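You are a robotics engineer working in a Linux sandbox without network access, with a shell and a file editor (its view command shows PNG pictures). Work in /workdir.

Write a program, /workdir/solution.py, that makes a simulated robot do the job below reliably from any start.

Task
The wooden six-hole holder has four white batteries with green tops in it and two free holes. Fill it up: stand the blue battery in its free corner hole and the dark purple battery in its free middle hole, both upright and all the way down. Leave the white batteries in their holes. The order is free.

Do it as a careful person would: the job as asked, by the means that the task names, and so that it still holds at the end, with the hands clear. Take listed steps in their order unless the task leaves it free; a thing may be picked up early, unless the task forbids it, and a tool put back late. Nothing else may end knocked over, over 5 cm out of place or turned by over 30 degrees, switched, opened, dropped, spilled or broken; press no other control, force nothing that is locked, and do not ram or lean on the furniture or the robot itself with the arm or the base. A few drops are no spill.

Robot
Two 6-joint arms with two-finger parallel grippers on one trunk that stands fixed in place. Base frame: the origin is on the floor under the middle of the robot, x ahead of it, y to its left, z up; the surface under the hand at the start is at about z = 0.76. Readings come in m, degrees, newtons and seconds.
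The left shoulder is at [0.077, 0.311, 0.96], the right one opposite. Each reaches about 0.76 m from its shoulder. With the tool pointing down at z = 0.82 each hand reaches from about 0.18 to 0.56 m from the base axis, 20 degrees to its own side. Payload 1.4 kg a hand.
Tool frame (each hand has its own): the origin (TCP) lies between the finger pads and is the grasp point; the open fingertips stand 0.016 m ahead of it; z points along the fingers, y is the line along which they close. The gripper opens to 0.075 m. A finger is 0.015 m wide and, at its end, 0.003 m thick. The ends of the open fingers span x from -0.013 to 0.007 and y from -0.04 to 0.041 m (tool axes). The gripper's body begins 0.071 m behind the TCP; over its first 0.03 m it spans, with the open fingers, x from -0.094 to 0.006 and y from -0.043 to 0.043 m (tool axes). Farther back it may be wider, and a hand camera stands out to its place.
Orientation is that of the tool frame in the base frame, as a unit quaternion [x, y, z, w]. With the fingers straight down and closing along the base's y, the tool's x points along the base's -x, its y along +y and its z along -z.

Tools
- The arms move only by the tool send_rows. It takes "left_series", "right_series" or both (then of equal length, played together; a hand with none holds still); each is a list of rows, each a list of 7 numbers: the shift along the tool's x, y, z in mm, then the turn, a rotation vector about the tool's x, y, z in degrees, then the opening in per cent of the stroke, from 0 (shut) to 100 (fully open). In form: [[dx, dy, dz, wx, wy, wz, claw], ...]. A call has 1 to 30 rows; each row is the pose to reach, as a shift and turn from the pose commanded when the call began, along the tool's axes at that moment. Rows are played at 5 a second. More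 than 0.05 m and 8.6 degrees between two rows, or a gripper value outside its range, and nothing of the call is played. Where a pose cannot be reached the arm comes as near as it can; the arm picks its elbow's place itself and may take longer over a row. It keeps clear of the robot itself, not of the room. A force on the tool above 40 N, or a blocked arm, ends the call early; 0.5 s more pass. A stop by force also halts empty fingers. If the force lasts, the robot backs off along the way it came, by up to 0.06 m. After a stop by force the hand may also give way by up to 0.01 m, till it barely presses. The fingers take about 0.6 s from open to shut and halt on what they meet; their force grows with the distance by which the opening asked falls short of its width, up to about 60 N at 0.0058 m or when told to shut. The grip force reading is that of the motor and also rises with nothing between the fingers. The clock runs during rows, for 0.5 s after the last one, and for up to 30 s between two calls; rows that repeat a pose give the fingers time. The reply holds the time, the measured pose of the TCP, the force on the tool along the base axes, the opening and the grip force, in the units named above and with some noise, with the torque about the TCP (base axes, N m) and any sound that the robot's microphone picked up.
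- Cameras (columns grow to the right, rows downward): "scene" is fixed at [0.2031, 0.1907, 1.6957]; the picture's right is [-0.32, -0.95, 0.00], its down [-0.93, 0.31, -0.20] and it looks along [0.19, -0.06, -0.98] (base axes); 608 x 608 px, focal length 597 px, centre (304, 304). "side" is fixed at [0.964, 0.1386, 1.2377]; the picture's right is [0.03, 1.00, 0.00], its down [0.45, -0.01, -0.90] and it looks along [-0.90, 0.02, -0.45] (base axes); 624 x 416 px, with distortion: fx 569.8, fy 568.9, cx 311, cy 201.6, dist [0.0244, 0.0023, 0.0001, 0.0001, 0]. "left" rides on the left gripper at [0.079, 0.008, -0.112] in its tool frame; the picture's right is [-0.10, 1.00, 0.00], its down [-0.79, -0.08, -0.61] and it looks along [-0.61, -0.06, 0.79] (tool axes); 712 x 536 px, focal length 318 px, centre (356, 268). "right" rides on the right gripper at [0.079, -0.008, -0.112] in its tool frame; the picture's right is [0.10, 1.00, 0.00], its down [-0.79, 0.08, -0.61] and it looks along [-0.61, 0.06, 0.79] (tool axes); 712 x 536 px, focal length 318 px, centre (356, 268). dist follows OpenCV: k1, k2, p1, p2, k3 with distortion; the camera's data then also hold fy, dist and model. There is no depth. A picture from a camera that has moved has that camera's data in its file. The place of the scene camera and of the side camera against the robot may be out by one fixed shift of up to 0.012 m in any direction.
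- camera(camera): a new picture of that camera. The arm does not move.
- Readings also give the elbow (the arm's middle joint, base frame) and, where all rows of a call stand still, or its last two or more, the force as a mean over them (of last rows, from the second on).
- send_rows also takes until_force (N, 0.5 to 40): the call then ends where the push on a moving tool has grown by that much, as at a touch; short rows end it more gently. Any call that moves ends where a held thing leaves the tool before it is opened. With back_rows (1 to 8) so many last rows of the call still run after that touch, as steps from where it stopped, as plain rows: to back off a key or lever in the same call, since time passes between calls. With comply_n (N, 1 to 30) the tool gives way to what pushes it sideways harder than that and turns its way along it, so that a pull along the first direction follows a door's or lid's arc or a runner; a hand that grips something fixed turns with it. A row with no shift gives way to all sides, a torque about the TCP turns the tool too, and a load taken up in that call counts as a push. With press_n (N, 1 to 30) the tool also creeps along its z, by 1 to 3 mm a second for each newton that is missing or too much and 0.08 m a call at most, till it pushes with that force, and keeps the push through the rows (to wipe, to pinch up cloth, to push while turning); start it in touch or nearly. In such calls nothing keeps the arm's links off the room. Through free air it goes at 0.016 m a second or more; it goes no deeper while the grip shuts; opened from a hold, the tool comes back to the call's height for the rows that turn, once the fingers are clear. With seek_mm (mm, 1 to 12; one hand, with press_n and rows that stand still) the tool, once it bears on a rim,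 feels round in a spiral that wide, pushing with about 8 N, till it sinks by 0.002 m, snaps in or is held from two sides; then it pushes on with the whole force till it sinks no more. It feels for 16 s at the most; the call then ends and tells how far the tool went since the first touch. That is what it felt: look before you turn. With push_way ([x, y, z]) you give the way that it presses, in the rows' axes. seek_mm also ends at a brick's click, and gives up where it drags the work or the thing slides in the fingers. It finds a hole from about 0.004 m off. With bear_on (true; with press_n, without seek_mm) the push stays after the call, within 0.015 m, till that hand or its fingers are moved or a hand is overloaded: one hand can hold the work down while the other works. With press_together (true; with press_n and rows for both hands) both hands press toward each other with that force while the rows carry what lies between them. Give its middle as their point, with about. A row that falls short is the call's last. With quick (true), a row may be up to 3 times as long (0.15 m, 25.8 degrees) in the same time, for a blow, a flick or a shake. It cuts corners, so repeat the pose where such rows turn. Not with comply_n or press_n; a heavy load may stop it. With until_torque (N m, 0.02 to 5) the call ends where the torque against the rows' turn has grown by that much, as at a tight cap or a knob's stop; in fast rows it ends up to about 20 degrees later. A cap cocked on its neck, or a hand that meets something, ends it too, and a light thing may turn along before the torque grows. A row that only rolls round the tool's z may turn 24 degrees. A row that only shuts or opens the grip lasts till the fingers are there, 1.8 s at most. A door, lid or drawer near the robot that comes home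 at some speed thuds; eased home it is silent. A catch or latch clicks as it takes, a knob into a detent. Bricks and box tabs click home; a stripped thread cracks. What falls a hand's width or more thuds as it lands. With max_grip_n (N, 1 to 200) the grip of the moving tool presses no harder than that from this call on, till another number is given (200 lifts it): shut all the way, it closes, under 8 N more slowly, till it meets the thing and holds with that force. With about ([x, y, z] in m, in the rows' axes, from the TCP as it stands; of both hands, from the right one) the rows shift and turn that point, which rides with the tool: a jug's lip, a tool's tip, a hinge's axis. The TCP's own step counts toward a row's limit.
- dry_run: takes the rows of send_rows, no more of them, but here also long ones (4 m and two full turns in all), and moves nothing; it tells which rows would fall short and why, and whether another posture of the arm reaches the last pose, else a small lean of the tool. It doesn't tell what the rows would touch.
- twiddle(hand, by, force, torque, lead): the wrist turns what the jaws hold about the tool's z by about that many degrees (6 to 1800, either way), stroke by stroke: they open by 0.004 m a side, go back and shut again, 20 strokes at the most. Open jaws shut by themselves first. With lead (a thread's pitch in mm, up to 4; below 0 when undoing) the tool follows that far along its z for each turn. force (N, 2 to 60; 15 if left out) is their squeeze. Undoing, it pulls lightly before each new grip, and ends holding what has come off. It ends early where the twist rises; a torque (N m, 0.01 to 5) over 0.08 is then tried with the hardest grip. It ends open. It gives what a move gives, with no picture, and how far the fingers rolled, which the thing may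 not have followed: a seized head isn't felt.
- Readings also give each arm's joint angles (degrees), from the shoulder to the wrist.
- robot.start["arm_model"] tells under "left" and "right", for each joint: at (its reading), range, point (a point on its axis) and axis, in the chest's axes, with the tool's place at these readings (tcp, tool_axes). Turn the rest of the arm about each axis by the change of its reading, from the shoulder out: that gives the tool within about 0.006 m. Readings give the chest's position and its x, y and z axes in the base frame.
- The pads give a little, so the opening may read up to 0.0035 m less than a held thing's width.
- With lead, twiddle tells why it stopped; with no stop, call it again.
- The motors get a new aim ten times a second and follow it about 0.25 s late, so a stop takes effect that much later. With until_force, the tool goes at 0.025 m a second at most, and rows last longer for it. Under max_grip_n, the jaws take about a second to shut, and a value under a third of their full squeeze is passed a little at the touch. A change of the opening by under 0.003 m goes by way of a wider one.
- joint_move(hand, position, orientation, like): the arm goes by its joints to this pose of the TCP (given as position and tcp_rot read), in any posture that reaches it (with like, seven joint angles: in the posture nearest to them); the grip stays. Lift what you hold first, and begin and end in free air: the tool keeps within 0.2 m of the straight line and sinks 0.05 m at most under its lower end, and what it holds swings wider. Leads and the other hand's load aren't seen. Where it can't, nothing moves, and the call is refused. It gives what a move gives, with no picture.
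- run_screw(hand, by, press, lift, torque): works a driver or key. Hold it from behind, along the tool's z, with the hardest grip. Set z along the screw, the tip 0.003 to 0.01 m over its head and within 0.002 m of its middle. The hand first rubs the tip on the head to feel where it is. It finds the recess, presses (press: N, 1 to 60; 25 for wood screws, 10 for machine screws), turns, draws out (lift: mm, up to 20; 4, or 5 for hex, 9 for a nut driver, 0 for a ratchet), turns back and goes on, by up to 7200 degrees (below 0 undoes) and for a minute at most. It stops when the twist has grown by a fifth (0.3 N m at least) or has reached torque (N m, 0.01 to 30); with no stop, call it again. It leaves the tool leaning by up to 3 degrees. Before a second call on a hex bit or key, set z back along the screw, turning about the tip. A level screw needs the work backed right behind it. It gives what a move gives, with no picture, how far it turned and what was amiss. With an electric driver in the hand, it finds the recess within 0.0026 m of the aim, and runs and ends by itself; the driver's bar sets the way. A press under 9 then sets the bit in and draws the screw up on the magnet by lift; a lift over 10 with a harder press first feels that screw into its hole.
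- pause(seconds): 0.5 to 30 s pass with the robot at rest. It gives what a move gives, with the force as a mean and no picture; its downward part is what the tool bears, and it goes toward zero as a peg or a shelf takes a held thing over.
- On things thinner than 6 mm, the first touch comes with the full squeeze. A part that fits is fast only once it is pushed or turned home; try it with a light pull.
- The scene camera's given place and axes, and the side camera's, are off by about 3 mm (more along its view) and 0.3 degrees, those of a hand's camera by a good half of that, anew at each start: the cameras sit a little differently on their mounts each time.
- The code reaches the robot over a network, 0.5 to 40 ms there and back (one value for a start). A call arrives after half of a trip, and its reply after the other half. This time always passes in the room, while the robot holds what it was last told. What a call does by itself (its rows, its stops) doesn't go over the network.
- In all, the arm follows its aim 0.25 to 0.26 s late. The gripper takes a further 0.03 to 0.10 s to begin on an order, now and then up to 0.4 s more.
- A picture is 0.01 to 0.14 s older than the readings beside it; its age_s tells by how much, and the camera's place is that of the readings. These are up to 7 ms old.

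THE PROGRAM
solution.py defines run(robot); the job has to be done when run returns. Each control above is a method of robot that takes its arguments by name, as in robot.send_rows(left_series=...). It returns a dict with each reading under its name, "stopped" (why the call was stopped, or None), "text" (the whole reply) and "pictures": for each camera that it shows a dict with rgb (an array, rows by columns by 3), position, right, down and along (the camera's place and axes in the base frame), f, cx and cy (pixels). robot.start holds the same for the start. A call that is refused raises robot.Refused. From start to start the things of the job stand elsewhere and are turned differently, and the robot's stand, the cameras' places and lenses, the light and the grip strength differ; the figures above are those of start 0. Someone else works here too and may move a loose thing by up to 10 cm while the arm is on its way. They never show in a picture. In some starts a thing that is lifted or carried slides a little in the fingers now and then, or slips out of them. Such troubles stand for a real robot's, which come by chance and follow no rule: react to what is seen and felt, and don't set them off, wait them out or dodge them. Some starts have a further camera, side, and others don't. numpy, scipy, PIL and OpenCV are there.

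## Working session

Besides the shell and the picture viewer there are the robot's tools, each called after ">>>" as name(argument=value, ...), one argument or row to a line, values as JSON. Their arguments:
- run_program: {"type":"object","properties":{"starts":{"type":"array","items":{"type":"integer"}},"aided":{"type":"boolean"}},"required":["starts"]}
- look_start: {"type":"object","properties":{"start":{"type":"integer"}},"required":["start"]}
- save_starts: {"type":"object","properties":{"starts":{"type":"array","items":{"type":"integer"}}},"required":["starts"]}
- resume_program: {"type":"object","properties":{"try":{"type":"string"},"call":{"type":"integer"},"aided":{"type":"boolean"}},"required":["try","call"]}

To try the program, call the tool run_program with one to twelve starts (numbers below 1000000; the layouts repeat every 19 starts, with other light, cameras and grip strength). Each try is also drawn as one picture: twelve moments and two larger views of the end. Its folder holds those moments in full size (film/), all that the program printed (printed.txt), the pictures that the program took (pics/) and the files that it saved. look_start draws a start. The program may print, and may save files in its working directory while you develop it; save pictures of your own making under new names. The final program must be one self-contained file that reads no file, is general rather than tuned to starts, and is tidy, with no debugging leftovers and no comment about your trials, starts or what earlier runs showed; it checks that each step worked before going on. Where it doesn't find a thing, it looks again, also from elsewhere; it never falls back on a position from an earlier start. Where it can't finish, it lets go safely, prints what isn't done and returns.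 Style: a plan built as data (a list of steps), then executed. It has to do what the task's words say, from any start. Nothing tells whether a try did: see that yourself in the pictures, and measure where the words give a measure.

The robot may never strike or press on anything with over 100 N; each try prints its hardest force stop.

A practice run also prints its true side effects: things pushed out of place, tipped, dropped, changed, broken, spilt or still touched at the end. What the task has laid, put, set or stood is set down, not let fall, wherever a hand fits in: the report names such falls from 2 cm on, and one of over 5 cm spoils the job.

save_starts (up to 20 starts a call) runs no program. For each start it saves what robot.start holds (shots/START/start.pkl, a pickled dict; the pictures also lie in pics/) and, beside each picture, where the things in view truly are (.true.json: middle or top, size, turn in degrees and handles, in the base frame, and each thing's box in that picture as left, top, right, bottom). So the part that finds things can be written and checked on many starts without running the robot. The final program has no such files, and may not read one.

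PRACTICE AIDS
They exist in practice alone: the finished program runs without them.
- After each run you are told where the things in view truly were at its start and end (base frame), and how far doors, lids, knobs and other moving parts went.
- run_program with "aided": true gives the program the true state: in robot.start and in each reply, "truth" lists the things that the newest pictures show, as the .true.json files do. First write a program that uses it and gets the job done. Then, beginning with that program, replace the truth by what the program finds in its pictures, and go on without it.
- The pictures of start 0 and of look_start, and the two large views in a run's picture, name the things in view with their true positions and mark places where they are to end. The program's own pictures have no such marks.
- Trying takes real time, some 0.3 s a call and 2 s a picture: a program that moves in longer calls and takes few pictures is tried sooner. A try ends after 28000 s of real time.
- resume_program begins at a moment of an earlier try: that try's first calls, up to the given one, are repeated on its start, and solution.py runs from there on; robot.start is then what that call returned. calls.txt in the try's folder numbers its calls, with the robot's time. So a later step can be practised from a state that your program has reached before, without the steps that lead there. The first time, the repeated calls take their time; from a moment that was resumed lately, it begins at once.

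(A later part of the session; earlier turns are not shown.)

```bash
cd /workdir && ls && cat build.sh && wc -l src/* && cat src/f_job.py
```

```text
__pycache__
bak
build.sh
debug.py
dev.py
dg.sh
ds.py
e1.py
e2.py
e3.py
e4.py
e5.py
edit.py
hs.py
inj.sh
inject.py
kin.py
lib0.py
mont.py
ov.py
pics
rb.py
runs
shots
solution.py
src
start0
summ.py
t1.py
t10.py
t11.py
t12.py
t13.py
t14.py
t15.py
t16.py
t17.py
t18.py
t19.py
t2.py
t20.py
t21.py
t22.py
t23.py
t24.py
t25.py
t26.py
t27.py
t28.py
t29.py
t3.py
t30.py
t31.py
t4.py
t5.py
t6.py
t7.py
t8.py
t9.py
v
vis0.py
#!/bin/bash
cd /workdir
if [ "$1" = final ]; then cat src/[a-z]_*.py | python -c "import sys; print(sys.stdin.read().rstrip())" > solution.py; else cat src/[a-z]_*.py debug.py $1 > solution.py; fi
python -m py_compile solution.py && wc -l solution.py
  281 src/a_base.py
  154 src/b_holder.py
  268 src/c_battery.py
  345 src/d_arm.py
  274 src/e_cell.py
  339 src/f_job.py
 1661 total
# ---------------------------------------------------------------- choosing poses

# The way into a hole, as places of the battery's foot: mm beyond the hole as seen from the arm, mm above
# its mouth, and degrees by which the battery leans toward the arm. The low edge of the leaning battery
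# dips in and is drawn against the rim, which centres it; then it is straightened on its way down.
WAITING = (0, 22, 0)
POISED = [(3, 14, 20), (3, 7, 20), (2.5, 4, 20)]
HOOKING = [(2, -1.5, 20), (-7, -2.5, 20)]
STRAIGHTENING = [(-3.5, -6, 14), (-2.5, -9, 7), (-0.5, -11, 0)]
HOME = (0, -30, 0)


def entering(cell, arm, colour, beyond, above, lean):
    """A battery at one of those places."""
    mouth = cell.scenery.mouth(JOB[colour])
    outward = unit(level(mouth - arm.chain.points[0]))
    axis = np.cos(lean * DEG) * UP - np.sin(lean * DEG) * outward
    return Battery(colour, mouth + (beyond * outward + above * UP) * MM, axis)


def cheapest(options):
    return min(options, key=lambda option: option[0], default=(np.inf, None))


def crowding(cell, pose, opening, colour):
    """A cost that grows as the gripper comes near to anything but the battery it is after."""
    points, size = to_world(pose, gripper_points(opening)), norm(gripper_points(opening))
    for room, cost in ((1, 0.0), (0.6, 0.3), (0.35, 0.8), (0.15, 2.0)):
        if (points[:, 2] + MM - 0.05 * size > cell.ground(points, room * (3 * MM + 0.2 * size), colour)).all():
            low = points[:, 2] < TABLE + 0.09
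            return cost + min(0.3 * (low & cell.cluttered(points)).sum(), 4)
    return np.inf


def best_pose(cell, arm, poses, opening, colour, extra=lambda pose: 0):
    """The cost and the pose that suits an arm best."""
    def cost(pose):
        crowded = crowding(cell, pose, opening, colour)
        if crowded == np.inf:
            return np.inf
        return crowded + arm.strain(pose) + arm.strain(raised(pose, HOVER)) + extra(pose)

    return cheapest((cost(pose) + cell.scatter(), pose) for pose in poses)


def placings(tool, battery, centre, axis):
    """Tool poses that give a battery, held as it is, a centre and an axis turned any way about the vertical."""
    pose = carried(tool, battery, Battery(battery.colour, centre - LENGTH / 2 * axis, axis))
    return [Pose(centre + turn(yaw * UP) @ (pose.p - centre), turn(yaw * UP) @ pose.R) for yaw in YAWS]


def bare_spots(cell, battery):
    """Spots of bare table with room around them, on the battery's way to the holder; best first."""
    steps = np.arange(-0.18, 0.181, 0.015)
    here, holder = under(middle(battery)), under(cell.scenery.holder.p)
    spots = here + np.array(list(itertools.product(steps, steps, [0])))
    disk = np.array([radius * heading(yaw) for radius in np.array([5, 9, 13, 19, 27]) * MM for yaw in YAWS[::2]])
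    costs = (10 * (1 - cell.seen_as("wood", spots[:, None] + disk)).mean(1)
             + 10 * (cell.ground(spots, 0.04, battery.colour) > TABLE)
             + 4 * norm(spots - here) + 8 * np.maximum(norm(spots - holder), 0.11))
    chosen = []
    for spot in spots[np.argsort(costs)]:
        if len(chosen) < 4 and all(norm(spot - other) > 0.035 for other in chosen):
            chosen.append(spot)
    return chosen


def astride(battery, distance, yaw, lean):
    """A tool pose with the fingertips just over what a lying battery rests on; yaw counts from its axis."""
    R = tool_axes(bearing(battery.axis) + yaw * DEG, lean * DEG)
    tips = (np.array(finger_slice(FINGER[0, 0], 0, 1)) @ R[2]).min()
    return Pose(along(battery, distance) + (MM - RADIUS - tips) / R[2, 2] * R[:, 2], R)


def top_holds(battery):
    """Ways to hold a battery by its plus end: for each its cost and the tool poses that give it."""
    if stands(battery):
        R = turn_onto(UP, battery.axis)
        return [(-2 * lean, [Pose(along(battery, LENGTH), R @ tool_axes(yaw, lean)) for yaw in YAWS])
                for lean in (0, -15 * DEG, -30 * DEG)]
    return [((skew / 10) ** 2, [astride(battery, 35 * MM, 180 + skew, 31)]) for skew in range(-20, 21, 5)]


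def middle_holds(battery):
    """Ways to hold a lying battery around its middle, or from end to end."""
    return [(abs(lean) / 40 + yaw % 180 / 60, [astride(battery, LENGTH / 2, yaw, lean)])
            for yaw in (0, 90, 180, 270) for lean in (-35, -18, 0, 18) if not stands(battery)]


def gripped(tool, battery):
    """The battery once the fingers have drawn it into their middle and turned it square."""
    closing, distance = tool.R[:, 1], (tool.p - battery.foot) @ battery.axis
    point, skew = along(battery, distance), battery.axis @ closing
    axis = battery.axis if abs(skew) > 0.7 else unit(battery.axis - skew * closing)
    return Battery(battery.colour, point - (point - tool.p) @ closing * closing - distance * axis, axis)


def pose_in_hole(cell, arm, tool, battery):
    """The cost and the tool's pose with the battery, held as it is, down in its hole."""
    if -tool.R[:, 2] @ battery.axis < np.cos(40 * DEG):
        return np.inf, None
    scenery, colour = cell.scenery, battery.colour
    goal = seated(scenery.holder, scenery.holes[JOB[colour]], colour)

    def blindness(pose):
        edges = []
        for place in (entering(cell, arm, colour, *POISED[-1]), goal):
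            there = carried(pose, goal, place)
            view = arm.foresee(there, there)
            edges.append(len(seen_edges(view, view.pose, scenery.holder, [place, *scenery.batteries()])[0]))
        return 4 * ramp(min(edges), 110, 50) ** 2

    return best_pose(cell, arm, placings(tool, battery, middle(goal), UP), AJAR, colour, blindness)


def pose_on_table(cell, arm, battery, poses_at):
    """The cost and the best of the poses at any bare spot that leave the hand's camera a free view."""
    options = []
    for rank, spot in enumerate(bare_spots(cell, battery)):
        poses = [pose for pose in poses_at(spot)
                 if not cell.scenery.hides(spot + 20 * MM * (UP + BALL), arm.camera_for(pose).p).any()]
        cost, pose = best_pose(cell, arm, poses, STROKE / 2, battery.colour)
        options.append((cost + 0.3 * rank, pose))
        if cost < 1:
            break
    return cheapest(options)


def pose_standing(cell, arm, tool, battery):
    """The cost and the tool's pose with the battery, held as it is, standing on the table."""
    return pose_on_table(cell, arm, battery, lambda spot: placings(tool, battery, spot + LENGTH / 2 * UP, UP))


def pose_lying(cell, arm, tool, battery):
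    """The cost and the tool's pose with the battery, held as it is, lying where a hand can stand it up."""
    def handy(pose):
        laid = Battery(battery.colour, to_world(pose, to_local(tool, battery.foot)), pose.R @ tool.R.T @ battery.axis)
        _, (grip,) = cheapest(top_holds(laid))
        return any(best_pose(cell, each, [grip], STROKE / 2, battery.colour)[0] < 3 for each in cell.arms)

    return pose_on_table(cell, arm, battery, lambda spot: filter(handy, placings(
        tool, battery, spot + RADIUS * UP, unit(level(battery.axis)))))


def choose_grip(cell, battery, stage):
    """The cost, arm, pose and opening to take a battery with, so that a stage can be done."""
    options = []
    for arm, (cost, poses) in itertools.product(cell.arms, stage.holds(battery)):
        extra = round(abs(poses[0].R[:, 1] @ battery.axis) * (LENGTH - 2 * RADIUS), 3)
        grips = [(*best_pose(cell, arm, poses, opening + extra, battery.colour), opening + extra)
                 for opening in (STROKE / 2, AJAR)]
        grip_cost, grip, opening = grips[int(grips[1][0] + 0.5 < grips[0][0])]
        options.append((cost + grip_cost + cell.scatter(), arm, grip, opening))
    best = (np.inf, None, None, None)
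    for cost, arm, grip, opening in sorted(options, key=lambda option: option[0]):
        if cost < best[0]:
            cost += stage.destination(cell, arm, grip, gripped(grip, battery))[0]
            best = cheapest([best, (cost, arm, grip, opening)])
    return best


# ---------------------------------------------------------------- the steps

def pick_up(cell, colour, stage):
    planned = cell.loose[colour]
    _, arm, grip, opening = choose_grip(cell, planned, stage)
    if arm is None:
        raise Setback(f"no hand can take the {colour} battery")
    cell.approach(arm, raised(grip, HOVER), planned)
    for height in (HOVER / 2, 4 * MM, 0):
        goal = raised(carried(grip, planned, cell.sight_loose(arm, colour)), height)
        arm.opening = opening
        above = raised(goal, arm.pose.p[2] - goal.p[2])
        arm.settle(above, above.p, 2.5 * MM)
        arm.follow([goal], 8 * MM, until_force=GUARD)
    arm.settle(goal, goal.p, 1.2 * MM, 2)
    arm.hold(gripped(arm.pose, cell.loose.pop(colour)), arm.pose)
    arm.set_opening(0)


def let_go(arm, opening):
    """Ease off the push on the battery, open the fingers and take them up clear of it."""
    pose = arm.pose
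    arm.play([arm.read])
    arm.held = None
    arm.set_opening(min(opening, STROKE))
    arm.follow([raised(pose, HOVER)], 6 * MM)


def destination(cell, stage):
    arm = cell.holding()
    cost, pose = stage.destination(cell, arm, arm.pose, arm.battery())
    if cost == np.inf:
        raise Setback(f"the {arm.held.colour} battery cannot be put down as it is held")
    return arm, pose


def set_on_table(cell, colour, stage):
    arm, pose = destination(cell, stage)
    goal = arm.battery(pose)
    cell.approach(arm, raised(pose, HOVER / 2), goal)
    for height in (14 * MM, 5 * MM):
        battery = cell.sight_held(arm)
        arm.follow([raised(carried(arm.pose, battery, goal), height)], 5 * MM, until_force=GUARD)
    battery = cell.sight_held(arm)
    for leeway in (4 * MM, 8 * MM, 10 * MM):
        # The table bears the battery once it fails to follow an aim below the table's top.
        offset = middle(battery) - middle(goal)
        aim = min(offset[2], 0) - 4 * MM
        arm.push([carried(arm.pose, battery, shifted(goal, level(offset) + aim * UP))], 2 * MM, until_force=GUARD)
        battery = cell.sight_held(arm)
        offset = middle(battery) - middle(goal)
        if aim + 2.5 * MM < offset[2] < leeway and battery.axis @ goal.axis > np.cos(5 * DEG):
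            cell.loose[colour] = shifted(goal, level(offset))
            let_go(arm, arm.width + 25 * MM)
            return
    raise Setback(f"the {colour} battery has not come to rest on the table")


def insert(cell, colour, stage):
    arm, pose = destination(cell, stage)
    mouth = cell.scenery.mouth(JOB[colour])

    def place(step, tool=None):
        """The tool's pose at a step of the way, and where the battery's foot then is."""
        goal = entering(cell, arm, colour, *step)
        return carried(tool or arm.pose, arm.battery(tool), goal), goal.foot

    def depth():
        """How far the foot is down in the hole, by a new look."""
        if not cell.look(arm).locked:
            raise Setback("the holder is out of sight")
        offset = arm.battery().foot - mouth
        return -offset[2] if norm(level(offset)) < HOLE_RADIUS else -np.inf

    waiting = place(WAITING, pose)[0]
    cell.approach(arm, waiting, arm.battery(waiting), [place(HOOKING[-1], pose)[0]])
    for _ in range(4):
        cell.sight_held(arm)
        arm.follow([place(step)[0] for step in POISED[:-1]], 8 * MM)
        depth()
        arm.settle(*place(POISED[-1]), MM)
        arm.push([arm.sparing(*place(step), 8 * DEG) for step in HOOKING], 2 * MM)
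        if depth() > -1.5 * MM:
            arm.push([place(step)[0] for step in STRAIGHTENING], 2 * MM)
            if depth() > 3.5 * MM:
                arm.push([place(HOME)[0]], 4 * MM)
                if depth() > DEPTH - 4 * MM:
                    let_go(arm, AJAR)
                    return
        arm.follow([raised(arm.pose, mouth[2] + 10 * MM - arm.battery().foot[2]), place(WAITING)[0]], 5 * MM)
    raise Setback(f"the {colour} battery has not gone into its hole")


def height_over_things(cell, battery):
    spine = along(battery, np.linspace(0, LENGTH, 8))
    return (spine[:, 2] - RADIUS * np.sin(tilt(battery)) - cell.ground(spine, RADIUS)).min()


def lift_clear(cell):
    """Take a held battery slowly up from whatever it may touch."""
    arm = cell.holding()
    if arm:
        arm.follow([raised(arm.pose, max(0, 20 * MM - height_over_things(cell, arm.battery())))], 5 * MM)


def put_aside(cell):
    """Lower a held battery to the table by feel, and let go of it."""
    arm = cell.holding()
    with contextlib.suppress(Setback):
        cost, pose = cheapest(choose(cell, arm, arm.pose, arm.battery()) for choose in (pose_standing, pose_lying))
        if cost < np.inf:
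            arm.follow(arm.route(raised(pose, 15 * MM), cell.over_things))
    with contextlib.suppress(Setback):
        arm.push([raised(arm.pose, -height_over_things(cell, arm.battery()) - 5 * MM)], 3 * MM, until_force=GUARD)
    let_go(arm, arm.width + 10 * MM)


# ---------------------------------------------------------------- the plan

# A battery goes through as many of these as it needs: laid handy, stood up, put in.
Stage = namedtuple("Stage", "holds destination put")
STAGES = [Stage(middle_holds, pose_lying, set_on_table),
          Stage(top_holds, pose_standing, set_on_table),
          Stage(top_holds, pose_in_hole, insert)]
ROUNDS = 20


def make_plan(cell, colour):
    """The steps that take a battery from where it is into its hole, as (action, stage)."""
    arm = cell.holding()
    for first, stage in reversed(list(enumerate(STAGES))):
        if arm:
            cost = stage.destination(cell, arm, arm.pose, arm.battery())[0]
        else:
            cost = choose_grip(cell, cell.loose[colour], stage)[0]
        if cost < np.inf:
            plan = [(action, each) for each in STAGES[first:] for action in (pick_up, each.put)]
            return plan[1:] if arm else plan
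    raise Setback(f"there is no way to go on with the {colour} battery")


def next_battery(cell, attempts):
    """The held battery, else a standing one before a lying one, unless it has given much trouble."""
    if cell.holding():
        return cell.holding().held.colour
    return min(cell.loose, key=lambda colour: (attempts[colour] // 5, tilt(cell.loose[colour])), default=None)


def run(robot):
    cell, attempts = Cell(robot), Counter()
    for _ in range(ROUNDS):
        try:
            lift_clear(cell)
            if cell.holding() and cell.setbacks % 4 == 0:
                put_aside(cell)
            cell.survey()
            if not cell.still_to_do():
                break
            colour = next_battery(cell, attempts)
            attempts[colour] += 1
            if colour is None and attempts[colour] > 2:
                break
            if colour is None:
                raise Setback(f"the {cell.still_to_do()[0]} battery is not to be seen")
            for action, stage in make_plan(cell, colour):
                action(cell, colour, stage)
            cell.setbacks = 0
        except (Setback, robot.Refused) as setback:
            print(f"Setback: {setback}.")
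            cell.setbacks += 1
    else:
        with contextlib.suppress(Setback, robot.Refused):
            if cell.holding():
                put_aside(cell)
            cell.survey()
    for colour, hole in JOB.items():
        state = "Not done: the {} battery is not" if colour in cell.still_to_do() else "Done: the {} battery is"
        print(state.format(colour), f"down in the {hole} hole.")
```

```bash
cd /workdir && cat src/a_base.py src/b_holder.py
```

```text
"""Stand the blue and the purple battery in the free holes of the wooden holder.

The arms' readings are too rough for these holes, so the holder is the reference:
each hand camera finds its own pose from the holder's edges, and the free hand
watches from the side while the other one works. Lengths are in m, angles in rad.
"""
import contextlib
import copy
import functools
import itertools
from collections import Counter, namedtuple

import cv2
import numpy as np
from scipy.linalg import block_diag
from scipy.ndimage import maximum_filter1d
from scipy.spatial import cKDTree
from scipy.spatial.transform import Rotation

JOB = {"purple": "middle", "blue": "corner"}

MM = 1e-3
DEG = np.pi / 180
UP = np.array([0.0, 0.0, 1.0])
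YAWS = np.arange(0, 360, 15) * DEG
TABLE = 0.76
WORKPLACE = np.array([0.37, 0.0, TABLE])  # the middle of what both hands reach

# An AA battery: a coloured sleeve from its foot on, then a pale band at the plus end.
RADIUS = 7.0 * MM
LENGTH = 48.5 * MM
SLEEVE = {"blue": (2.0 * MM, 40.0 * MM), "purple": (0.0, 39.3 * MM)}
LETTERING = {"blue": 0.1, "purple": 0.01}

# The holder, in a frame on the middle of its top; sizes are half sizes.
HEIGHT = 30 * MM
DEPTH = 27 * MM
BOX = np.array([27.5, 45.0]) * MM
PLATE = np.array([37.5, 55.0]) * MM
HOLE_RADIUS = 7.75 * MM
HOLES = np.array([(x, y, 0) for x in (15, -15) for y in (-30, 0, 30)]) * MM

# A finger in the tool frame, level by level: z, lowest x, highest x, thickness.
FINGER = np.array([(16, -4.5, 6, 3), (0, -18, 7, 6.5), (-20, -37, 7, 13),
                   (-38, -58, 7, 20), (-52, -94, 7, 23), (-71, -94, 7, 25)]) * MM
STROKE = 75 * MM
FINGERTIP = np.array([5.3, 1.9, 15.2]) * MM

AJAR = 22 * MM  # an opening that frees a battery and fits between its neighbours
HOVER = 50 * MM
GUARD = 16  # N; a push that ends a move near things

Pose = namedtuple("Pose", "p R")
Battery = namedtuple("Battery", "colour foot axis")


class Setback(Exception):
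    """A step has not worked; the job is taken up again with a fresh look."""


# ---------------------------------------------------------------- geometry

def unit(v):
    return v / np.maximum(np.linalg.norm(v, axis=-1, keepdims=True), 1e-12)


def norm(v):
    return np.linalg.norm(v, axis=-1)


def turn(vector):
    return cv2.Rodrigues(np.array(vector, float))[0]


def turn_vector(matrix):
    return cv2.Rodrigues(matrix)[0].ravel()


def turn_onto(a, b):
    """The smallest turn that takes the direction a to the direction b."""
    axis = np.cross(a, b)
    return turn(unit(axis) * np.arctan2(norm(axis), a @ b))


def heading(angle):
    return np.array([np.cos(angle), np.sin(angle), 0.0])


def bearing(v):
    return np.arctan2(v[1], v[0])


def level(v):
    return v * np.array([1.0, 1.0, 0.0])


def under(points):
    """The spots on the table below points."""
    return level(points) + TABLE * UP


def to_world(pose, points):
    return points @ pose.R.T + pose.p


def to_local(pose, points):
    return (points - pose.p) @ pose.R


def raised(pose, height):
    return Pose(pose.p + height * UP, pose.R)


def motion(start, goal):
    """The shift and the turn from one pose to another, as six numbers."""
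    return np.r_[goal.p - start.p, turn_vector(goal.R @ start.R.T)]


def displaced(pose, change):
    return Pose(pose.p + change[:3], turn(change[3:]) @ pose.R)


def between(start, goal, pace, swing=5 * DEG):
    """Poses on the straight way to a goal, at most pace and swing apart."""
    change = motion(start, goal)
    count = 1 + int(max(norm(change[:3]) / pace, norm(change[3:]) / swing))
    return [displaced(start, t * change) for t in np.arange(1, count + 1) / count]


def lever(offset):
    """Carries a small shift and turn over to a point at this offset."""
    return np.block([[np.eye(3), np.cross(np.eye(3), offset).T], [np.zeros((3, 3)), np.eye(3)]])


def tool_axes(yaw, lean):
    """Fingers down, the camera's side toward yaw; a positive lean lifts that side."""
    x = heading(yaw)
    return np.column_stack([x, np.cross(-UP, x), -UP]) @ turn([0, lean, 0])


def along(battery, distance):
    return battery.foot + np.multiply.outer(distance, battery.axis)


def middle(battery):
    return along(battery, LENGTH / 2)


def ends(battery):
    return along(battery, np.array([0, LENGTH]))


def misfit(battery, other):
    return norm(ends(battery) - ends(other)).max()


def shifted(battery, shift):
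    return battery._replace(foot=battery.foot + shift)


def tilt(battery):
    return np.arccos(np.clip(battery.axis[2], -1, 1))


def stands(battery):
    return tilt(battery) < 45 * DEG


def carried(tool, battery, goal):
    """The tool's pose after the smallest motion that takes a battery to a goal."""
    R = turn_onto(battery.axis, goal.axis)
    return Pose(goal.foot + R @ (tool.p - battery.foot), R @ tool.R)


def robust_step(jacobian, offset, weight, reach, prior, pull):
    """One least-squares step that disregards outliers; gives it and its covariance."""
    step = np.zeros(jacobian.shape[1])
    for k in range(1, 7):
        rest = (offset - jacobian @ step) / max(0.6, 1.5 * reach * 0.6 ** k)
        w = weight / (1 + rest ** 2) ** 2
        information = jacobian.T @ (jacobian * w[:, None]) + prior
        step = np.linalg.solve(information, jacobian.T @ (w * offset) + prior @ pull)
    return step, np.linalg.inv(information)


# ---------------------------------------------------------------- pictures

def ramp(value, zero, one):
    return np.clip((value - zero) / (one - zero), 0, 1)


def sample(image, uv):
    grid = uv.reshape(len(uv), -1, 2).astype(np.float32)
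    values = cv2.remap(image, grid, None, cv2.INTER_LINEAR, borderMode=cv2.BORDER_REPLICATE)
    return values.reshape(uv.shape[:-1] + image.shape[2:])


def profiles(image, uv, normals, steps):
    return sample(image, uv[:, None] + normals[:, None] * steps[:, None])


def peaks(score, steps):
    """Place and height of each row's peak; the height is 0 for a peak at an end."""
    k = np.clip(score.argmax(1), 1, len(steps) - 2)
    a, b, c = (score[np.arange(len(k)), k + d] for d in (-1, 0, 1))
    fraction = np.clip(0.5 * (a - c) / np.minimum(a - 2 * b + c, -1e-9), -0.5, 0.5)
    return steps[k] + (steps[1] - steps[0]) * fraction, b * ((b >= a) & (b >= c))


def patches(image, uv, reach):
    """The square patches of an image around the given pixels."""
    margin = [(reach, reach)] * 2 + [(0, 0)] * (image.ndim - 2)
    padded = np.pad(image, margin)
    return (padded[v:v + 2 * reach + 1, u:u + 2 * reach + 1] for u, v in np.rint(uv).astype(int))


class View:
    """A picture with its colour maps and the best known pose of its camera."""

    def __init__(self, picture, pose):
        self.pose = pose
        self.locked = False
        self.f = picture["f"]
        self.centre = np.array([picture["cx"], picture["cy"]]) - 0.5
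        rgb = np.asarray(picture["rgb"], np.float32)
        self.linear = cv2.GaussianBlur((rgb / 255) ** 2.2, (0, 0), 0.7)
        self.free = np.ones(rgb.shape[:2], np.uint8)

        # The table's wood sets the white balance and the exposure.
        r, g, b = np.moveaxis(np.log(cv2.GaussianBlur(rgb, (0, 0), 0.8) + 2), 2, 0)
        red, blue = r - g, b - g
        table = (red > 0.35) & (blue < -0.7) & (g > 3.2)
        cast = 0.0
        if table.sum() > 2000:
            cast = 0.7 * np.clip(np.median(red[table]) - 0.57, -0.1, 0.1)
            red, blue = red - cast, blue + cast
            g = g - np.log(np.clip(np.exp(np.median(g[table])), 40, 80) / 58)
        self.white = np.exp(2.2 * np.array([0.07 + cast, 0, -0.06 - cast]))
        light = np.exp(g) / 58
        self.warmth = red - blue

        # A sleeve is glossy. Upright it mirrors the table, and then the blue one looks purple too.
        azure = ramp(blue - red, 0.05, 0.3) * ramp(blue, 0.04, 0.17)
        purple = (ramp(red + blue, 0.06, 0.19) * ramp(blue, -0.5, -0.3) * ramp(red, 0.0, 0.12)
                  * ramp(red, 0.95, 0.75) * ramp(light, 1.5, 1.15))
        azure, purple = azure * ramp(light, 0.18, 0.32), purple * ramp(light, 0.18, 0.32)
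        drab = ramp(red - blue, 0.5, 0.35) * ramp(light, 1.3, 1.0)
        self.maps = {
            "azure": cv2.morphologyEx(azure, cv2.MORPH_CLOSE, np.ones((7, 7))),
            "blue": cv2.morphologyEx(cv2.medianBlur(np.float32(np.maximum(azure, purple)), 3),
                                     cv2.MORPH_CLOSE, np.ones((7, 7))),
            "purple": purple,
            "green": ramp(-red, 0.0, 0.15) * ramp(-blue, 0.08, 0.2) * ramp(light, 0.25, 0.4),
            "pale": ramp(red, 0.55, 0.4) * ramp(blue, -0.8, -0.55) * ramp(light, 0.6, 1.0),
            "board": ramp(red, 0.52, 0.45) * ramp(red, 0.0, 0.05) * ramp(blue, -0.08, -0.13),
            "wood": ramp(red, 0.33, 0.42) * ramp(blue, -0.35, -0.5),
            "clutter": cv2.dilate(cv2.erode(cv2.morphologyEx(drab, cv2.MORPH_CLOSE, np.ones((5, 5))),
                                            np.ones((15, 15))), np.ones((45, 45))),
        }

    def project(self, points, pose=None):
        local = to_local(pose or self.pose, points)
        return local[..., :2] / np.maximum(local[..., 2:], 1e-3) * self.f + self.centre

    def ray(self, uv):
        return unit(self.pose.R @ np.append((np.asarray(uv) - self.centre) / self.f, 1))

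    def on_level(self, uv, z):
        ray = self.ray(uv)
        return self.pose.p + ray * (z - self.pose.p[2]) / min(ray[2], -1e-3)

    def pixel_size(self, point):
        return max(to_local(self.pose, point)[2], 0.02) / self.f

    def shows(self, uv):
        """Which pixels lie in the picture and are not covered by a gripper."""
        rows, columns = self.free.shape
        inside = ((uv > 3) & (uv < (columns - 4, rows - 4))).all(-1)
        return inside & (sample(self.free, uv) > 0)


# ---------------------------------------------------------------- the holder

def holder_edges():
    """Points on the holder's edges, and at each the way from the light to the dark side."""
    edges = []

    def side(axis, sign, at, low, high, z, spacing):
        count = int((high - low - 2) / spacing)
        for t in low + 1 + (np.arange(count) + 0.5) * (high - low - 2) / count:
            edges.append((sign * at, t, z, sign, 0, 0) if axis == 0 else (t, sign * at, z, 0, sign, 0))

    tabs = ([(-42, -33)] + [(y - 3, y + 3) for y in range(-24, 25, 12)] + [(33, 42)],
            [(-24.5, -21)] + [(x - 3, x + 3) for x in (-12, 0, 12)] + [(21, 24.5)])
    for axis, sign in itertools.product((0, 1), (-1, 1)):
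        rim = BOX[axis] / MM
        side(axis, sign, PLATE[axis] / MM, -PLATE[1 - axis] / MM, PLATE[1 - axis] / MM, -DEPTH / MM, 4)
        for low, high in tabs[axis]:
            side(axis, sign, rim - 3, low, high, 0, 1.3)
        for k, t in enumerate(np.ravel(tabs[axis])[1:-1]):
            at, way = sign * (rim - 1.5), 1 if k % 2 else -1
            edges.append((at, t, 0, 0, way, 0) if axis == 0 else (t, at, 0, way, 0, 0))
    for hole, angle in itertools.product(HOLES, np.arange(24) * 15 * DEG):
        edges.append((*(hole + HOLE_RADIUS * heading(angle)) / MM, *-heading(angle)))
    edges = np.array(edges, float)
    return edges[:, :3] * MM, edges[:, 3:]


EDGES, DARKWARD = holder_edges()


def behind_batteries(points, eye, batteries):
    """Which points have one of the batteries between them and the eye."""
    hidden = np.zeros(len(points), bool)
    sight = unit(eye - points)
    for battery in batteries:
        offset = along(battery, np.linspace(3 * MM, LENGTH - 3 * MM, 10))[:, None] - points
        ahead = (offset * sight).sum(-1)
        hidden |= ((norm(offset - ahead[..., None] * sight) < RADIUS + 1.7 * MM) & (ahead > -6 * MM)).any(0)
    return hidden


def behind_box(points, eye, holder):
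    """Which points below the holder's top have its box between them and the eye."""
    points, eye = to_local(holder, points), to_local(holder, eye)
    way = points + np.linspace(0, 0.15, 40)[:, None, None] * unit(eye - points)
    inside = (abs(way[..., :2]) < BOX + 2.5 * MM).all(-1) & (way[..., 2] < 0)
    return inside.any(0) & (points[:, 2] < -0.5 * MM)


def seen_edges(view, camera, holder, batteries):
    """The holder's edge points that a camera sees, with their pixels and normals."""
    points, ways = to_world(holder, EDGES), DARKWARD @ holder.R.T
    uv = view.project(points, camera)
    normals = unit(view.project(points + 1e-4 * np.cross(ways, UP), camera) - uv)[:, ::-1] * (1, -1)
    normals *= np.sign(((view.project(points + 1e-4 * ways, camera) - uv) * normals).sum(1))[:, None]
    seen = (view.shows(uv) & ~behind_batteries(points, camera.p, batteries)
            & ~behind_box(points, camera.p, holder))
    return points[seen], uv[seen], normals[seen]


def fit_camera(view, camera, holder, batteries):
    """Fit a camera's pose to the holder's edges: share that match, pose, covariance."""
    grey = view.linear[..., 1:].mean(2)
    prior = np.diag(np.array([0.01] * 3 + [0.05] * 3 + [0.15]) ** -2.0)
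    first = camera
    for reach in (5, 4, 3, 2.5, 2, 2):
        points, uv, normals = seen_edges(view, camera, holder, batteries)
        if len(points) < 55:
            return 0.0, camera, None
        steps = np.arange(-reach, reach + 0.1, 0.5)
        offset, drop = peaks(profiles(grey, uv, normals, steps - 1)
                             - profiles(grey, uv, normals, steps + 1), steps)
        lit = uv + normals * (offset[:, None] - 1.5)
        valid = (drop > 0.22 * sample(grey, lit)) & (sample(view.maps["board"], lit) > 0.5)
        moved = [displaced(camera, d) for d in 1e-5 * np.eye(6)]
        slopes = [((view.project(points, pose) - uv) * normals).sum(1) / 1e-5 for pose in moved]
        jacobian = np.column_stack(slopes + [np.ones(len(uv))])
        pull = np.r_[np.zeros(3), turn_vector(first.R @ camera.R.T), 0]
        step, covariance = robust_step(jacobian, offset, valid / 0.5 ** 2, reach, prior, pull)
        camera = displaced(camera, step[:6])
    matches = (valid & (abs(offset - jacobian @ step) < 0.7)).sum()
    return matches / max(len(uv), 90), camera, 4 * covariance[:6, :6]


def lock_on(view, guesses, reach):
    """Look for the holder within so many pixels of each guess (its pose, its batteries).

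    Gives the best guess and the camera's pose and covariance against it, or None.
    """
    grey = cv2.GaussianBlur(np.log(view.linear[..., 1:].mean(2) + 0.004), (0, 0), 0.9)
    fall = -np.dstack(np.gradient(grey)[::-1])
    fall *= (cv2.dilate(view.maps["board"], np.ones((5, 5))) / (norm(fall) + 0.08))[..., None]
    trials = []
    for (holder, batteries), scale in itertools.product(guesses, (0.92, 0.96, 1.0, 1.04, 1.08)):
        camera = Pose(holder.p + scale * (view.pose.p - holder.p), view.pose.R)
        _, uv, normals = seen_edges(view, camera, holder, batteries)
        if len(uv) < 40:
            continue
        score = sum(patch @ n for patch, n in zip(patches(fall, uv, reach), normals.astype(np.float32)))
        shift = np.array(cv2.minMaxLoc(score)[3]) - reach
        slide = camera.R[:, :2] @ shift * scale * view.pixel_size(holder.p)
        trials.append((score.max(), Pose(camera.p - slide, camera.R), holder, batteries))
    best_share, best = 0.55, None
    for _, camera, holder, batteries in sorted(trials, key=lambda t: -t[0])[:5]:
        share, camera, covariance = fit_camera(view, camera, holder, batteries)
        if 0.3 < share < 0.75:
            share, camera, covariance = fit_camera(view, camera, holder, batteries)
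        if share > best_share and norm(turn_vector(camera.R @ view.pose.R.T)) < 15 * DEG:
            best_share, best = share, (holder, camera, covariance)
        if best_share > 0.75:
            break
    return best


def seated(holder, hole, colour="white"):
    return Battery(colour, to_world(holder, HOLES[hole]) - DEPTH * UP, UP)


def find_holder(view):
    """Search a whole picture for the holder; gives its pose and its white batteries' holes."""
    green = (view.maps["green"] > 0.5).astype(np.uint8)
    _, _, stats, centres = cv2.connectedComponentsWithStats(cv2.dilate(green, np.ones((3, 3))))
    tops = []
    for area, uv in zip(stats[1:, cv2.CC_STAT_AREA], centres[1:]):
        top = view.on_level(uv, TABLE + LENGTH)
        if norm(top - view.pose.p) < 0.6 and 8 * MM < np.sqrt(area) * view.pixel_size(top) < 36 * MM:
            tops.append(top)
    groups = {tuple(k for k, other in enumerate(tops) if norm(other - top) < 0.085) for top in tops}
    for group in sorted(groups, key=len, reverse=True)[:3]:
        centre = level(np.mean([tops[k] for k in group], 0)) + (TABLE + HEIGHT) * UP
        poses = [Pose(centre, turn(yaw * UP)) for yaw in np.arange(-90, 90, 6) * DEG]
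        guesses = [(pose, [seated(pose, k) for k in range(6)]) for pose in poses]
        found = lock_on(view, guesses, min(60, int(0.03 / view.pixel_size(centre))))
        if found is None:
            continue
        holder, camera, _ = found
        for pose in (holder, Pose(centre, turn(np.pi * UP) @ holder.R)):
            rims = np.array([6 * MM * heading(a) for a in np.arange(12) * 30 * DEG])
            rims = to_world(pose, HOLES[:, None] + rims) + (LENGTH - DEPTH - 2 * MM) * UP
            greenness = sample(view.maps["green"], view.project(rims, camera)).mean(1)
            order = np.argsort(-greenness)
            whites = sorted(order[:4])
            if 4 in whites and 1 not in whites and greenness[order[3]] > greenness[order[4]] + 0.1:
                return carried_over(pose, camera, view.pose), whites
    return None


def carried_over(holder, fitted, believed):
    """Where the holder stands if a camera fitted against it is really at the believed pose."""
    spot = to_world(believed, to_local(fitted, holder.p))
    yaw = bearing(believed.R @ fitted.R.T @ holder.R[:, 0])
    return Pose(level(spot) + (TABLE + HEIGHT) * UP, turn(yaw * UP))
```

```bash
cd /workdir && cat src/d_arm.py
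```

```text
# ---------------------------------------------------------------- the arms

BALL = unit(np.array([d for d in itertools.product((-1, 0, 1), repeat=3) if any(d)], float))
CAMERA = (0.086, 0, -0.121) + BALL * (0.018, 0.026, 0.018)
WRIST = (-0.044, 0, -0.165) + BALL * 0.065


def finger_slice(z, opening, sign, spacing=1.0):
    """Points on the inner and the outer face of a finger at one level."""
    low, high, thickness = (np.interp(-z, -FINGER[:, 0], FINGER[:, k]) for k in (1, 2, 3))
    return [(x, sign * (opening / 2 + y), z)
            for x in np.linspace(low, high, 2 + int((high - low) / spacing)) for y in (0, thickness)]


@functools.lru_cache(maxsize=None)
def gripper_points(opening):
    """Points on the fingers, the body, the wrist and the camera, in the tool frame."""
    points = []
    for z, sign in itertools.product(np.array([16, 12, 8, 4, 0, -5, -10, -17, -25, -33, -42, -52, -71]) * MM, (-1, 1)):
        points += finger_slice(z, opening, sign, 5 * MM - 0.1 * z)
    points += itertools.product(np.linspace(-0.094, 0.006, 5), (-0.045, 0, 0.045), (-0.071, -0.1))
    return np.vstack([points, CAMERA, WRIST])


def cover_gripper(view, tool, opening, margin):
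    """Mark the pixels of a view that a gripper covers, with a margin in pixels."""
    solids = [finger_slice(upper, opening, sign) + finger_slice(lower, opening, sign)
              for upper, lower in zip(FINGER[:-1, 0], FINGER[1:, 0]) for sign in (-1, 1)]
    solids += [list(itertools.product((-0.094, 0.006), (-0.045, 0.045), (-0.06, -0.13))), CAMERA, WRIST]
    for solid in solids:
        points = to_world(tool, np.array(solid))
        if to_local(view.pose, points)[:, 2].min() > 0.02:
            hull = cv2.convexHull(np.rint(view.project(points)).astype(np.int32))
            cv2.fillConvexPoly(view.free, hull, 0)
            cv2.polylines(view.free, [hull], True, 0, 2 * margin)


def mount_error(picture, mount, opening):
    """How far a hand camera sits off its given place, told by the fingertips; None if unclear."""
    view = View(picture, mount)
    rows, values = [], []
    for sign in (-1, 1):
        tip = (FINGERTIP + (0, opening / 2, 0)) * (1, sign, 1)
        grid = view.project(tip) + np.dstack(np.meshgrid(np.arange(-16, 16, 0.25), np.arange(-14, 22, 0.25)))
        red = sample(view.linear[..., 0], grid)
        dark, lit = np.percentile(red, 4), np.percentile(red[:40], 20)
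        _, labels = cv2.connectedComponents((red < (dark + lit) / 2).astype(np.uint8))
        finger = grid[(labels == labels[-1, red[-1].argmin()]) & (labels > 0)]
        if lit < 3 * dark or len(finger) == 0:
            return None
        end = finger[finger[:, 1] < finger[:, 1].min() + 5]
        if np.ptp(end[:, 0]) > 11 or end[:, 1].min() < grid[4, 0, 1]:
            return None
        ray = view.ray(end.mean(0))
        rows.append(np.eye(3) - np.outer(ray, ray))
        values.append(rows[-1] @ (tip - mount.p))
    error, rest = np.linalg.lstsq(np.vstack(rows), np.concatenate(values), rcond=None)[:2]
    return error if norm(error) < 9 * MM and rest[0] < MM ** 2 else None


def given_pose(picture):
    axes = np.column_stack([picture["right"], picture["down"], picture["along"]])
    return Pose(np.array(picture["position"], float), Rotation.from_matrix(axes).as_matrix())


class Chain:
    """The kinematics of one arm."""

    def __init__(self, start, hand):
        model = {key: np.array(value, float) for key, value in start["arm_model"][hand].items()}
        chest = Pose(np.array(start["chest position"]), np.array(start["chest axes"]).T)
        self.used = norm(model["axis"]) > 0.5
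        self.zero = model["at"][self.used] * DEG
        self.low, self.high = model["range"][self.used].T * DEG
        self.points = to_world(chest, model["point"][self.used])
        self.axes = unit(model["axis"][self.used] @ chest.R.T)
        self.tool = Pose(to_world(chest, model["tcp"]),
                         Rotation.from_matrix(chest.R @ model["tool_axes"].T).as_matrix())

    def forward(self, angles):
        """The tool's pose, its Jacobian and the joints' places."""
        shift, R = np.zeros(3), np.eye(3)
        points, axes = np.zeros((2, len(angles), 3))
        for k, angle in enumerate(angles - self.zero):
            points[k], axes[k] = R @ self.points[k] + shift, R @ self.axes[k]
            R = R @ turn(angle * self.axes[k])
            shift = points[k] - R @ self.points[k]
        tool = Pose(R @ self.tool.p + shift, R @ self.tool.R)
        return tool, np.vstack([np.cross(axes, tool.p - points).T, axes.T]), points

    def inverse(self, pose):
        """Joint angles that reach a pose, or None."""
        angles = self.zero.copy()
        outward = [bearing(p - self.points[0]) for p in (pose.p, self.tool.p)]
        angles[0] += (outward[0] - outward[1]) * self.axes[0, 2]
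        across = self.forward(angles)[0].R[:, 1]
        angles[-1] += (bearing(pose.R[:, 1]) - bearing(across)) * self.axes[-1, 2]
        angles[-1] = (angles[-1] + np.pi) % (2 * np.pi) - np.pi
        for _ in range(20):
            angles = np.clip(angles, self.low, self.high)
            tool, jacobian, _ = self.forward(angles)
            error = motion(tool, pose)
            if norm(error) < 2e-4:
                return angles
            step = np.linalg.solve(jacobian.T @ jacobian + 1e-5 * np.eye(6), jacobian.T @ error)
            angles = angles + step * min(1, 0.5 / abs(step).max())
        return None

    def strain(self, angles):
        """A cost that grows near the joints' limits and with a stretched elbow."""
        if angles is None:
            return np.inf
        room = np.minimum(angles - self.low, self.high - angles)
        if room.min() < 2.5 * DEG or room[2] < 18 * DEG:
            return np.inf
        return 2 * (ramp(room, 15 * DEG, 0) ** 2).sum() + 4 * ramp(room[2], 80 * DEG, 0) ** 2 + 0.1 * angles[-1] ** 2


Sighting = namedtuple("Sighting", "angles read basis camera covariance lasting")


class Arm:
    """One arm. Its poses are true ones: the readings, corrected by its sightings of the holder."""

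    JOINT_ERRORS = np.array([1.5, 2.2, 3.0, 4.0, 2.2, 1.5]) * DEG
    FRAME_ERRORS = np.array([15 * MM, 15 * MM, 4 * MM, 0, 0, 2 * DEG])
    POSTURE_ERRORS = np.repeat([5 * MM, 0.9 * DEG], 3)
    PLAY = np.repeat([0.8 * MM, 0.2 * DEG], 3)
    TRAIL = np.array([0.18, 0.7, 0.28, 0.18, 0.18, 0.22]) * DEG  # how far friction holds each joint back

    def __init__(self, robot, hand):
        self.robot, self.hand = robot, hand
        self.side = 1 if hand == "left" else -1
        self.chain = Chain(robot.start, hand)
        self.sightings, self.gains = [], None
        self.mount_errors = []
        self.opening = STROKE
        self.held = None
        self.note(robot.start)
        self.command = self.read
        picture = robot.start["pictures"].get(hand) or robot.camera(camera=hand)["pictures"][hand]
        camera = given_pose(picture)
        self.mount = self.given_mount = Pose(to_local(self.read, camera.p), self.read.R.T @ camera.R)
        self.calibrate(picture)
        self.blank_view = View(picture, self.mount)
        cover_gripper(self.blank_view, Pose(np.zeros(3), np.eye(3)), STROKE, 12)

    def note(self, reply):
        self.read = Pose(np.array(reply[self.hand + "_position"]),
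                         Rotation.from_quat(reply[self.hand + "_tcp_rot"]).as_matrix())
        self.angles = np.array(reply[self.hand + "_joint angles"])[self.chain.used] * DEG
        self.width = reply[self.hand + "_width"]
        self.force = np.array(reply[self.hand + "_contact_force"])

    def calibrate(self, picture):
        error = mount_error(picture, self.given_mount, self.width) if self.width > 0.9 * STROKE else None
        if error is not None:
            self.mount_errors.append(error)
            self.mount = Pose(self.given_mount.p + np.median(self.mount_errors, 0), self.given_mount.R)

    def error_basis(self, angles):
        """How the unknown offsets of the joints and of the holder's frame move the tool."""
        tool, jacobian, _ = self.chain.forward(angles)
        return np.hstack([jacobian * self.JOINT_ERRORS, lever(tool.p - WORKPLACE) * self.FRAME_ERRORS])

    def covariance_with(self, angles, basis, moment):
        """Covariance of the reading error at some posture and moment with that at each sighting."""
        apart = norm(np.array([s.angles for s in self.sightings]) - angles)[:, None, None] / 0.35
        age = abs(np.arange(len(self.sightings)) - moment)[:, None, None]
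        return np.hstack(basis @ np.array([s.basis.T for s in self.sightings])
                         + (1 + apart) * np.exp(-apart) * np.diag(self.POSTURE_ERRORS ** 2)
                         + np.exp(-age / 3) * np.diag(self.PLAY ** 2))

    def learn(self, camera, covariance, lasting=True):
        """Take in a measured camera pose; the reading error is a Gaussian process over postures."""
        self.sightings = [s for s in self.sightings[-80:] if s.lasting]
        self.sightings.append(Sighting(self.angles, self.read, self.error_basis(self.angles),
                                       camera, covariance, lasting))
        matrix = np.vstack([self.covariance_with(s.angles, s.basis, k) for k, s in enumerate(self.sightings)])
        errors = []
        for k, sighting in enumerate(self.sightings):
            tool = self.tool_for(sighting.camera)
            errors.append(motion(sighting.read, tool))
            carry = lever(tool.p - sighting.camera.p)
            matrix[6 * k:6 * k + 6, 6 * k:6 * k + 6] += carry @ sighting.covariance @ carry.T
        self.gains = np.linalg.solve(matrix, np.concatenate(errors))

    def error_at(self, angles):
        if not self.sightings:
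            return np.zeros(6)
        return self.covariance_with(angles, self.error_basis(angles), len(self.sightings) - 1) @ self.gains

    def doubt(self):
        """How far off this hand may believe things to be, in its present posture."""
        apart = min((norm(s.angles - self.angles) for s in self.sightings), default=None)
        return 0.07 if apart is None else min(0.008 + 0.06 * apart, 0.04)

    @property
    def pose(self):
        return displaced(self.read, self.error_at(self.angles))

    def camera_for(self, tool):
        return Pose(to_world(tool, self.mount.p), tool.R @ self.mount.R)

    def tool_for(self, camera):
        R = camera.R @ self.mount.R.T
        return Pose(camera.p - R @ self.mount.p, R)

    def aim_for(self, pose):
        """The reading at which the tool truly has a pose, and the joint angles (None if out of reach)."""
        angles = self.angles
        for _ in range(2):
            aim = displaced(pose, -self.error_at(angles))
            angles = self.chain.inverse(aim)
            if angles is None:
                break
        return aim, angles

    def strain(self, pose):
        return self.chain.strain(self.aim_for(pose)[1])

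    def eased(self, pose):
        """The pose, pitched as far as it takes to bring it within reach."""
        hinge = unit(np.cross(UP, pose.p - self.chain.points[0]))
        pitched = (Pose(pose.p, turn(pitch * DEG * hinge) @ pose.R) for pitch in sorted(range(-36, 37, 3), key=abs))
        return next((each for each in pitched if self.strain(each) < np.inf), pose)

    def bulk(self, pose):
        """Points on the gripper and around the arm's links for a tool pose."""
        angles = self.aim_for(pose)[1]
        joints = self.chain.forward(self.angles if angles is None else angles)[2]
        links = np.linspace(joints[1:4], joints[2:5], 7).reshape(-1, 1, 3)
        links = links + 0.04 * np.vstack([np.eye(3), -np.eye(3)])
        return np.vstack([to_world(pose, gripper_points(0.7 * STROKE)), links.reshape(-1, 3)])

    def foresee(self, pose, at_work):
        """The blank view from a tool pose, past the gripper at work, which may be this one."""
        view = copy.copy(self.blank_view)
        view.pose, view.free = self.camera_for(pose), view.free | (pose is at_work)
        cover_gripper(view, at_work, 2 * RADIUS, 3)
        return view

    def battery(self, pose=None):
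        """Where the held battery is."""
        pose = pose or self.pose
        return Battery(self.held.colour, to_world(pose, self.held.foot), pose.R @ self.held.axis)

    def hold(self, battery, pose):
        self.held = Battery(battery.colour, to_local(pose, battery.foot), battery.axis @ pose.R)

    def joint_motion(self, change, angles):
        return np.linalg.lstsq(self.chain.forward(angles)[1], change, rcond=1e-3)[0]

    def trail(self):
        """How far each joint lies behind its command."""
        return self.joint_motion(motion(self.read, self.command), self.angles)

    def play(self, commands, **options):
        """Send these poses as rows."""
        commands = [row for before, after in zip([self.command] + commands, commands)
                    for row in between(before, after, 45 * MM, 8 * DEG)]
        for first in range(0, len(commands), 30):
            batch = commands[first:first + 30]
            rows = [[*map(float, to_local(self.command, pose.p) / MM),
                     *map(float, turn_vector(self.command.R.T @ pose.R) / DEG), float(100 * self.opening / STROKE)]
                    for pose in batch]
            reply = self.robot.send_rows(**{self.hand + "_series": rows}, **options)
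            self.note(reply)
            short = "out of reach" in reply["text"]
            self.command = self.read if reply["stopped"] or short else batch[-1]
            if self.held is not None and self.width < RADIUS:
                colour, self.held = self.held.colour, None
                raise Setback(f"the {colour} battery is not in the fingers")
            if reply["stopped"]:
                raise Setback(f"the {self.hand} arm was halted ({reply['stopped']})")
            if short and norm(batch[-1].p - self.read.p) > 15 * MM:
                raise Setback(f"the {self.hand} arm has fallen short of its goal")

    def set_opening(self, opening):
        self.opening = opening
        self.play([self.command] * 2)

    def push(self, poses, pace, **options):
        """Aim straight through poses, by at most pace to a row, leading each joint by what it trails."""
        before, angles, commands = self.read, self.angles, []
        lead = np.clip(self.trail(), -0.7 * self.TRAIL, 0.7 * self.TRAIL)
        for pose in poses:
            aim, reached = self.aim_for(pose)
            if norm(motion(before, aim)) > 2 * MM or (pose is poses[-1] and not commands):
                angles = angles if reached is None else reached
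                way = np.clip(self.joint_motion(motion(before, aim), angles) / (0.15 * DEG), -1, 1)
                lead = way * self.TRAIL + (1 - abs(way)) * lead
                offset = self.chain.forward(angles)[1] @ lead
                commands += [displaced(row, offset) for row in between(before, aim, pace)]
                before = aim
        self.play(commands + commands[-1:] * 2, **options)

    def follow(self, poses, pace=30 * MM, **options):
        """Go through free air; there, what friction cannot explain of a miss is allowed for from now on."""
        self.push(poses, pace, **options)
        trail = np.mean([np.clip(self.trail(), -k * self.TRAIL, k * self.TRAIL) for k in (1, 2)], 0)
        self.command = displaced(self.read, self.chain.forward(self.angles)[1] @ trail)

    def sparing(self, pose, point, limit):
        """The pose pitched about a point so that the sticky shoulder can rest, if a small pitch will do."""
        hinge = self.chain.forward(self.angles)[1][3:, 1]
        pitch = np.r_[np.cross(hinge, pose.p - point), hinge]
        needed, rate = (self.joint_motion(change, self.angles)[1] for change in (motion(self.pose, pose), pitch))
        return displaced(pose, -needed / rate * pitch) if abs(needed) < limit * abs(rate) else pose

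    def settle(self, pose, point, tolerance, tries=3):
        """Work off a small miss at a point that the tool has with it in that pose."""
        for _ in range(tries):
            if norm((point - to_world(self.pose, to_local(pose, point))) * (1, 1, 0.5)) < tolerance:
                break
            self.follow([self.sparing(pose, point, 1.5 * DEG)], 8 * MM)

    def route(self, goal, floor):
        """Poses up, across and down to a goal; floor(points) tells how low they may hang on the way."""
        start, angles = self.pose, self.aim_for(goal)[1]
        if angles is None:
            raise Setback(f"the {self.hand} hand cannot reach its goal")
        points = gripper_points(STROKE)
        if self.held is not None:
            points = np.vstack([gripper_points(round(self.width, 2)), ends(self.held)])
        count = 2 + int(max(norm(goal.p - start.p) / 0.025, norm(angles - self.angles) / (12 * DEG)))
        poses = []
        for t in np.linspace(0, 1, count)[:-1]:
            midway = self.angles + t * (angles - self.angles)
            R = turn(self.error_at(midway)[3:]) @ self.chain.forward(midway)[0].R
            poses.append(Pose(start.p + t * (goal.p - start.p), R if t else start.R))
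        poses.append(goal)
        clouds = [to_world(pose, points) for pose in poses]
        lifts = maximum_filter1d([max(0.0, (floor(cloud) - cloud[:, 2]).max()) for cloud in clouds], 5)
        return [self.eased(raised(pose, lift)) for pose, lift in zip(poses, lifts)] + [goal]

    def looking_at(self, target, azimuth, elevation, distance, twist=0.0):
        """The tool's pose for a clear view of a target; azimuth and twist count as for the left hand."""
        sight = -np.cos(elevation) * heading(self.side * azimuth) - np.sin(elevation) * UP
        R = tool_axes(self.side * (azimuth + twist), 0)
        sideways = np.clip(sight @ R[:, 1] / np.sin(elevation), -0.4, 0.4)
        R = turn_onto(R @ unit(np.array([-0.27, sideways, 1])), sight) @ R
        return Pose(target - distance * sight - R @ self.mount.p, R)
```

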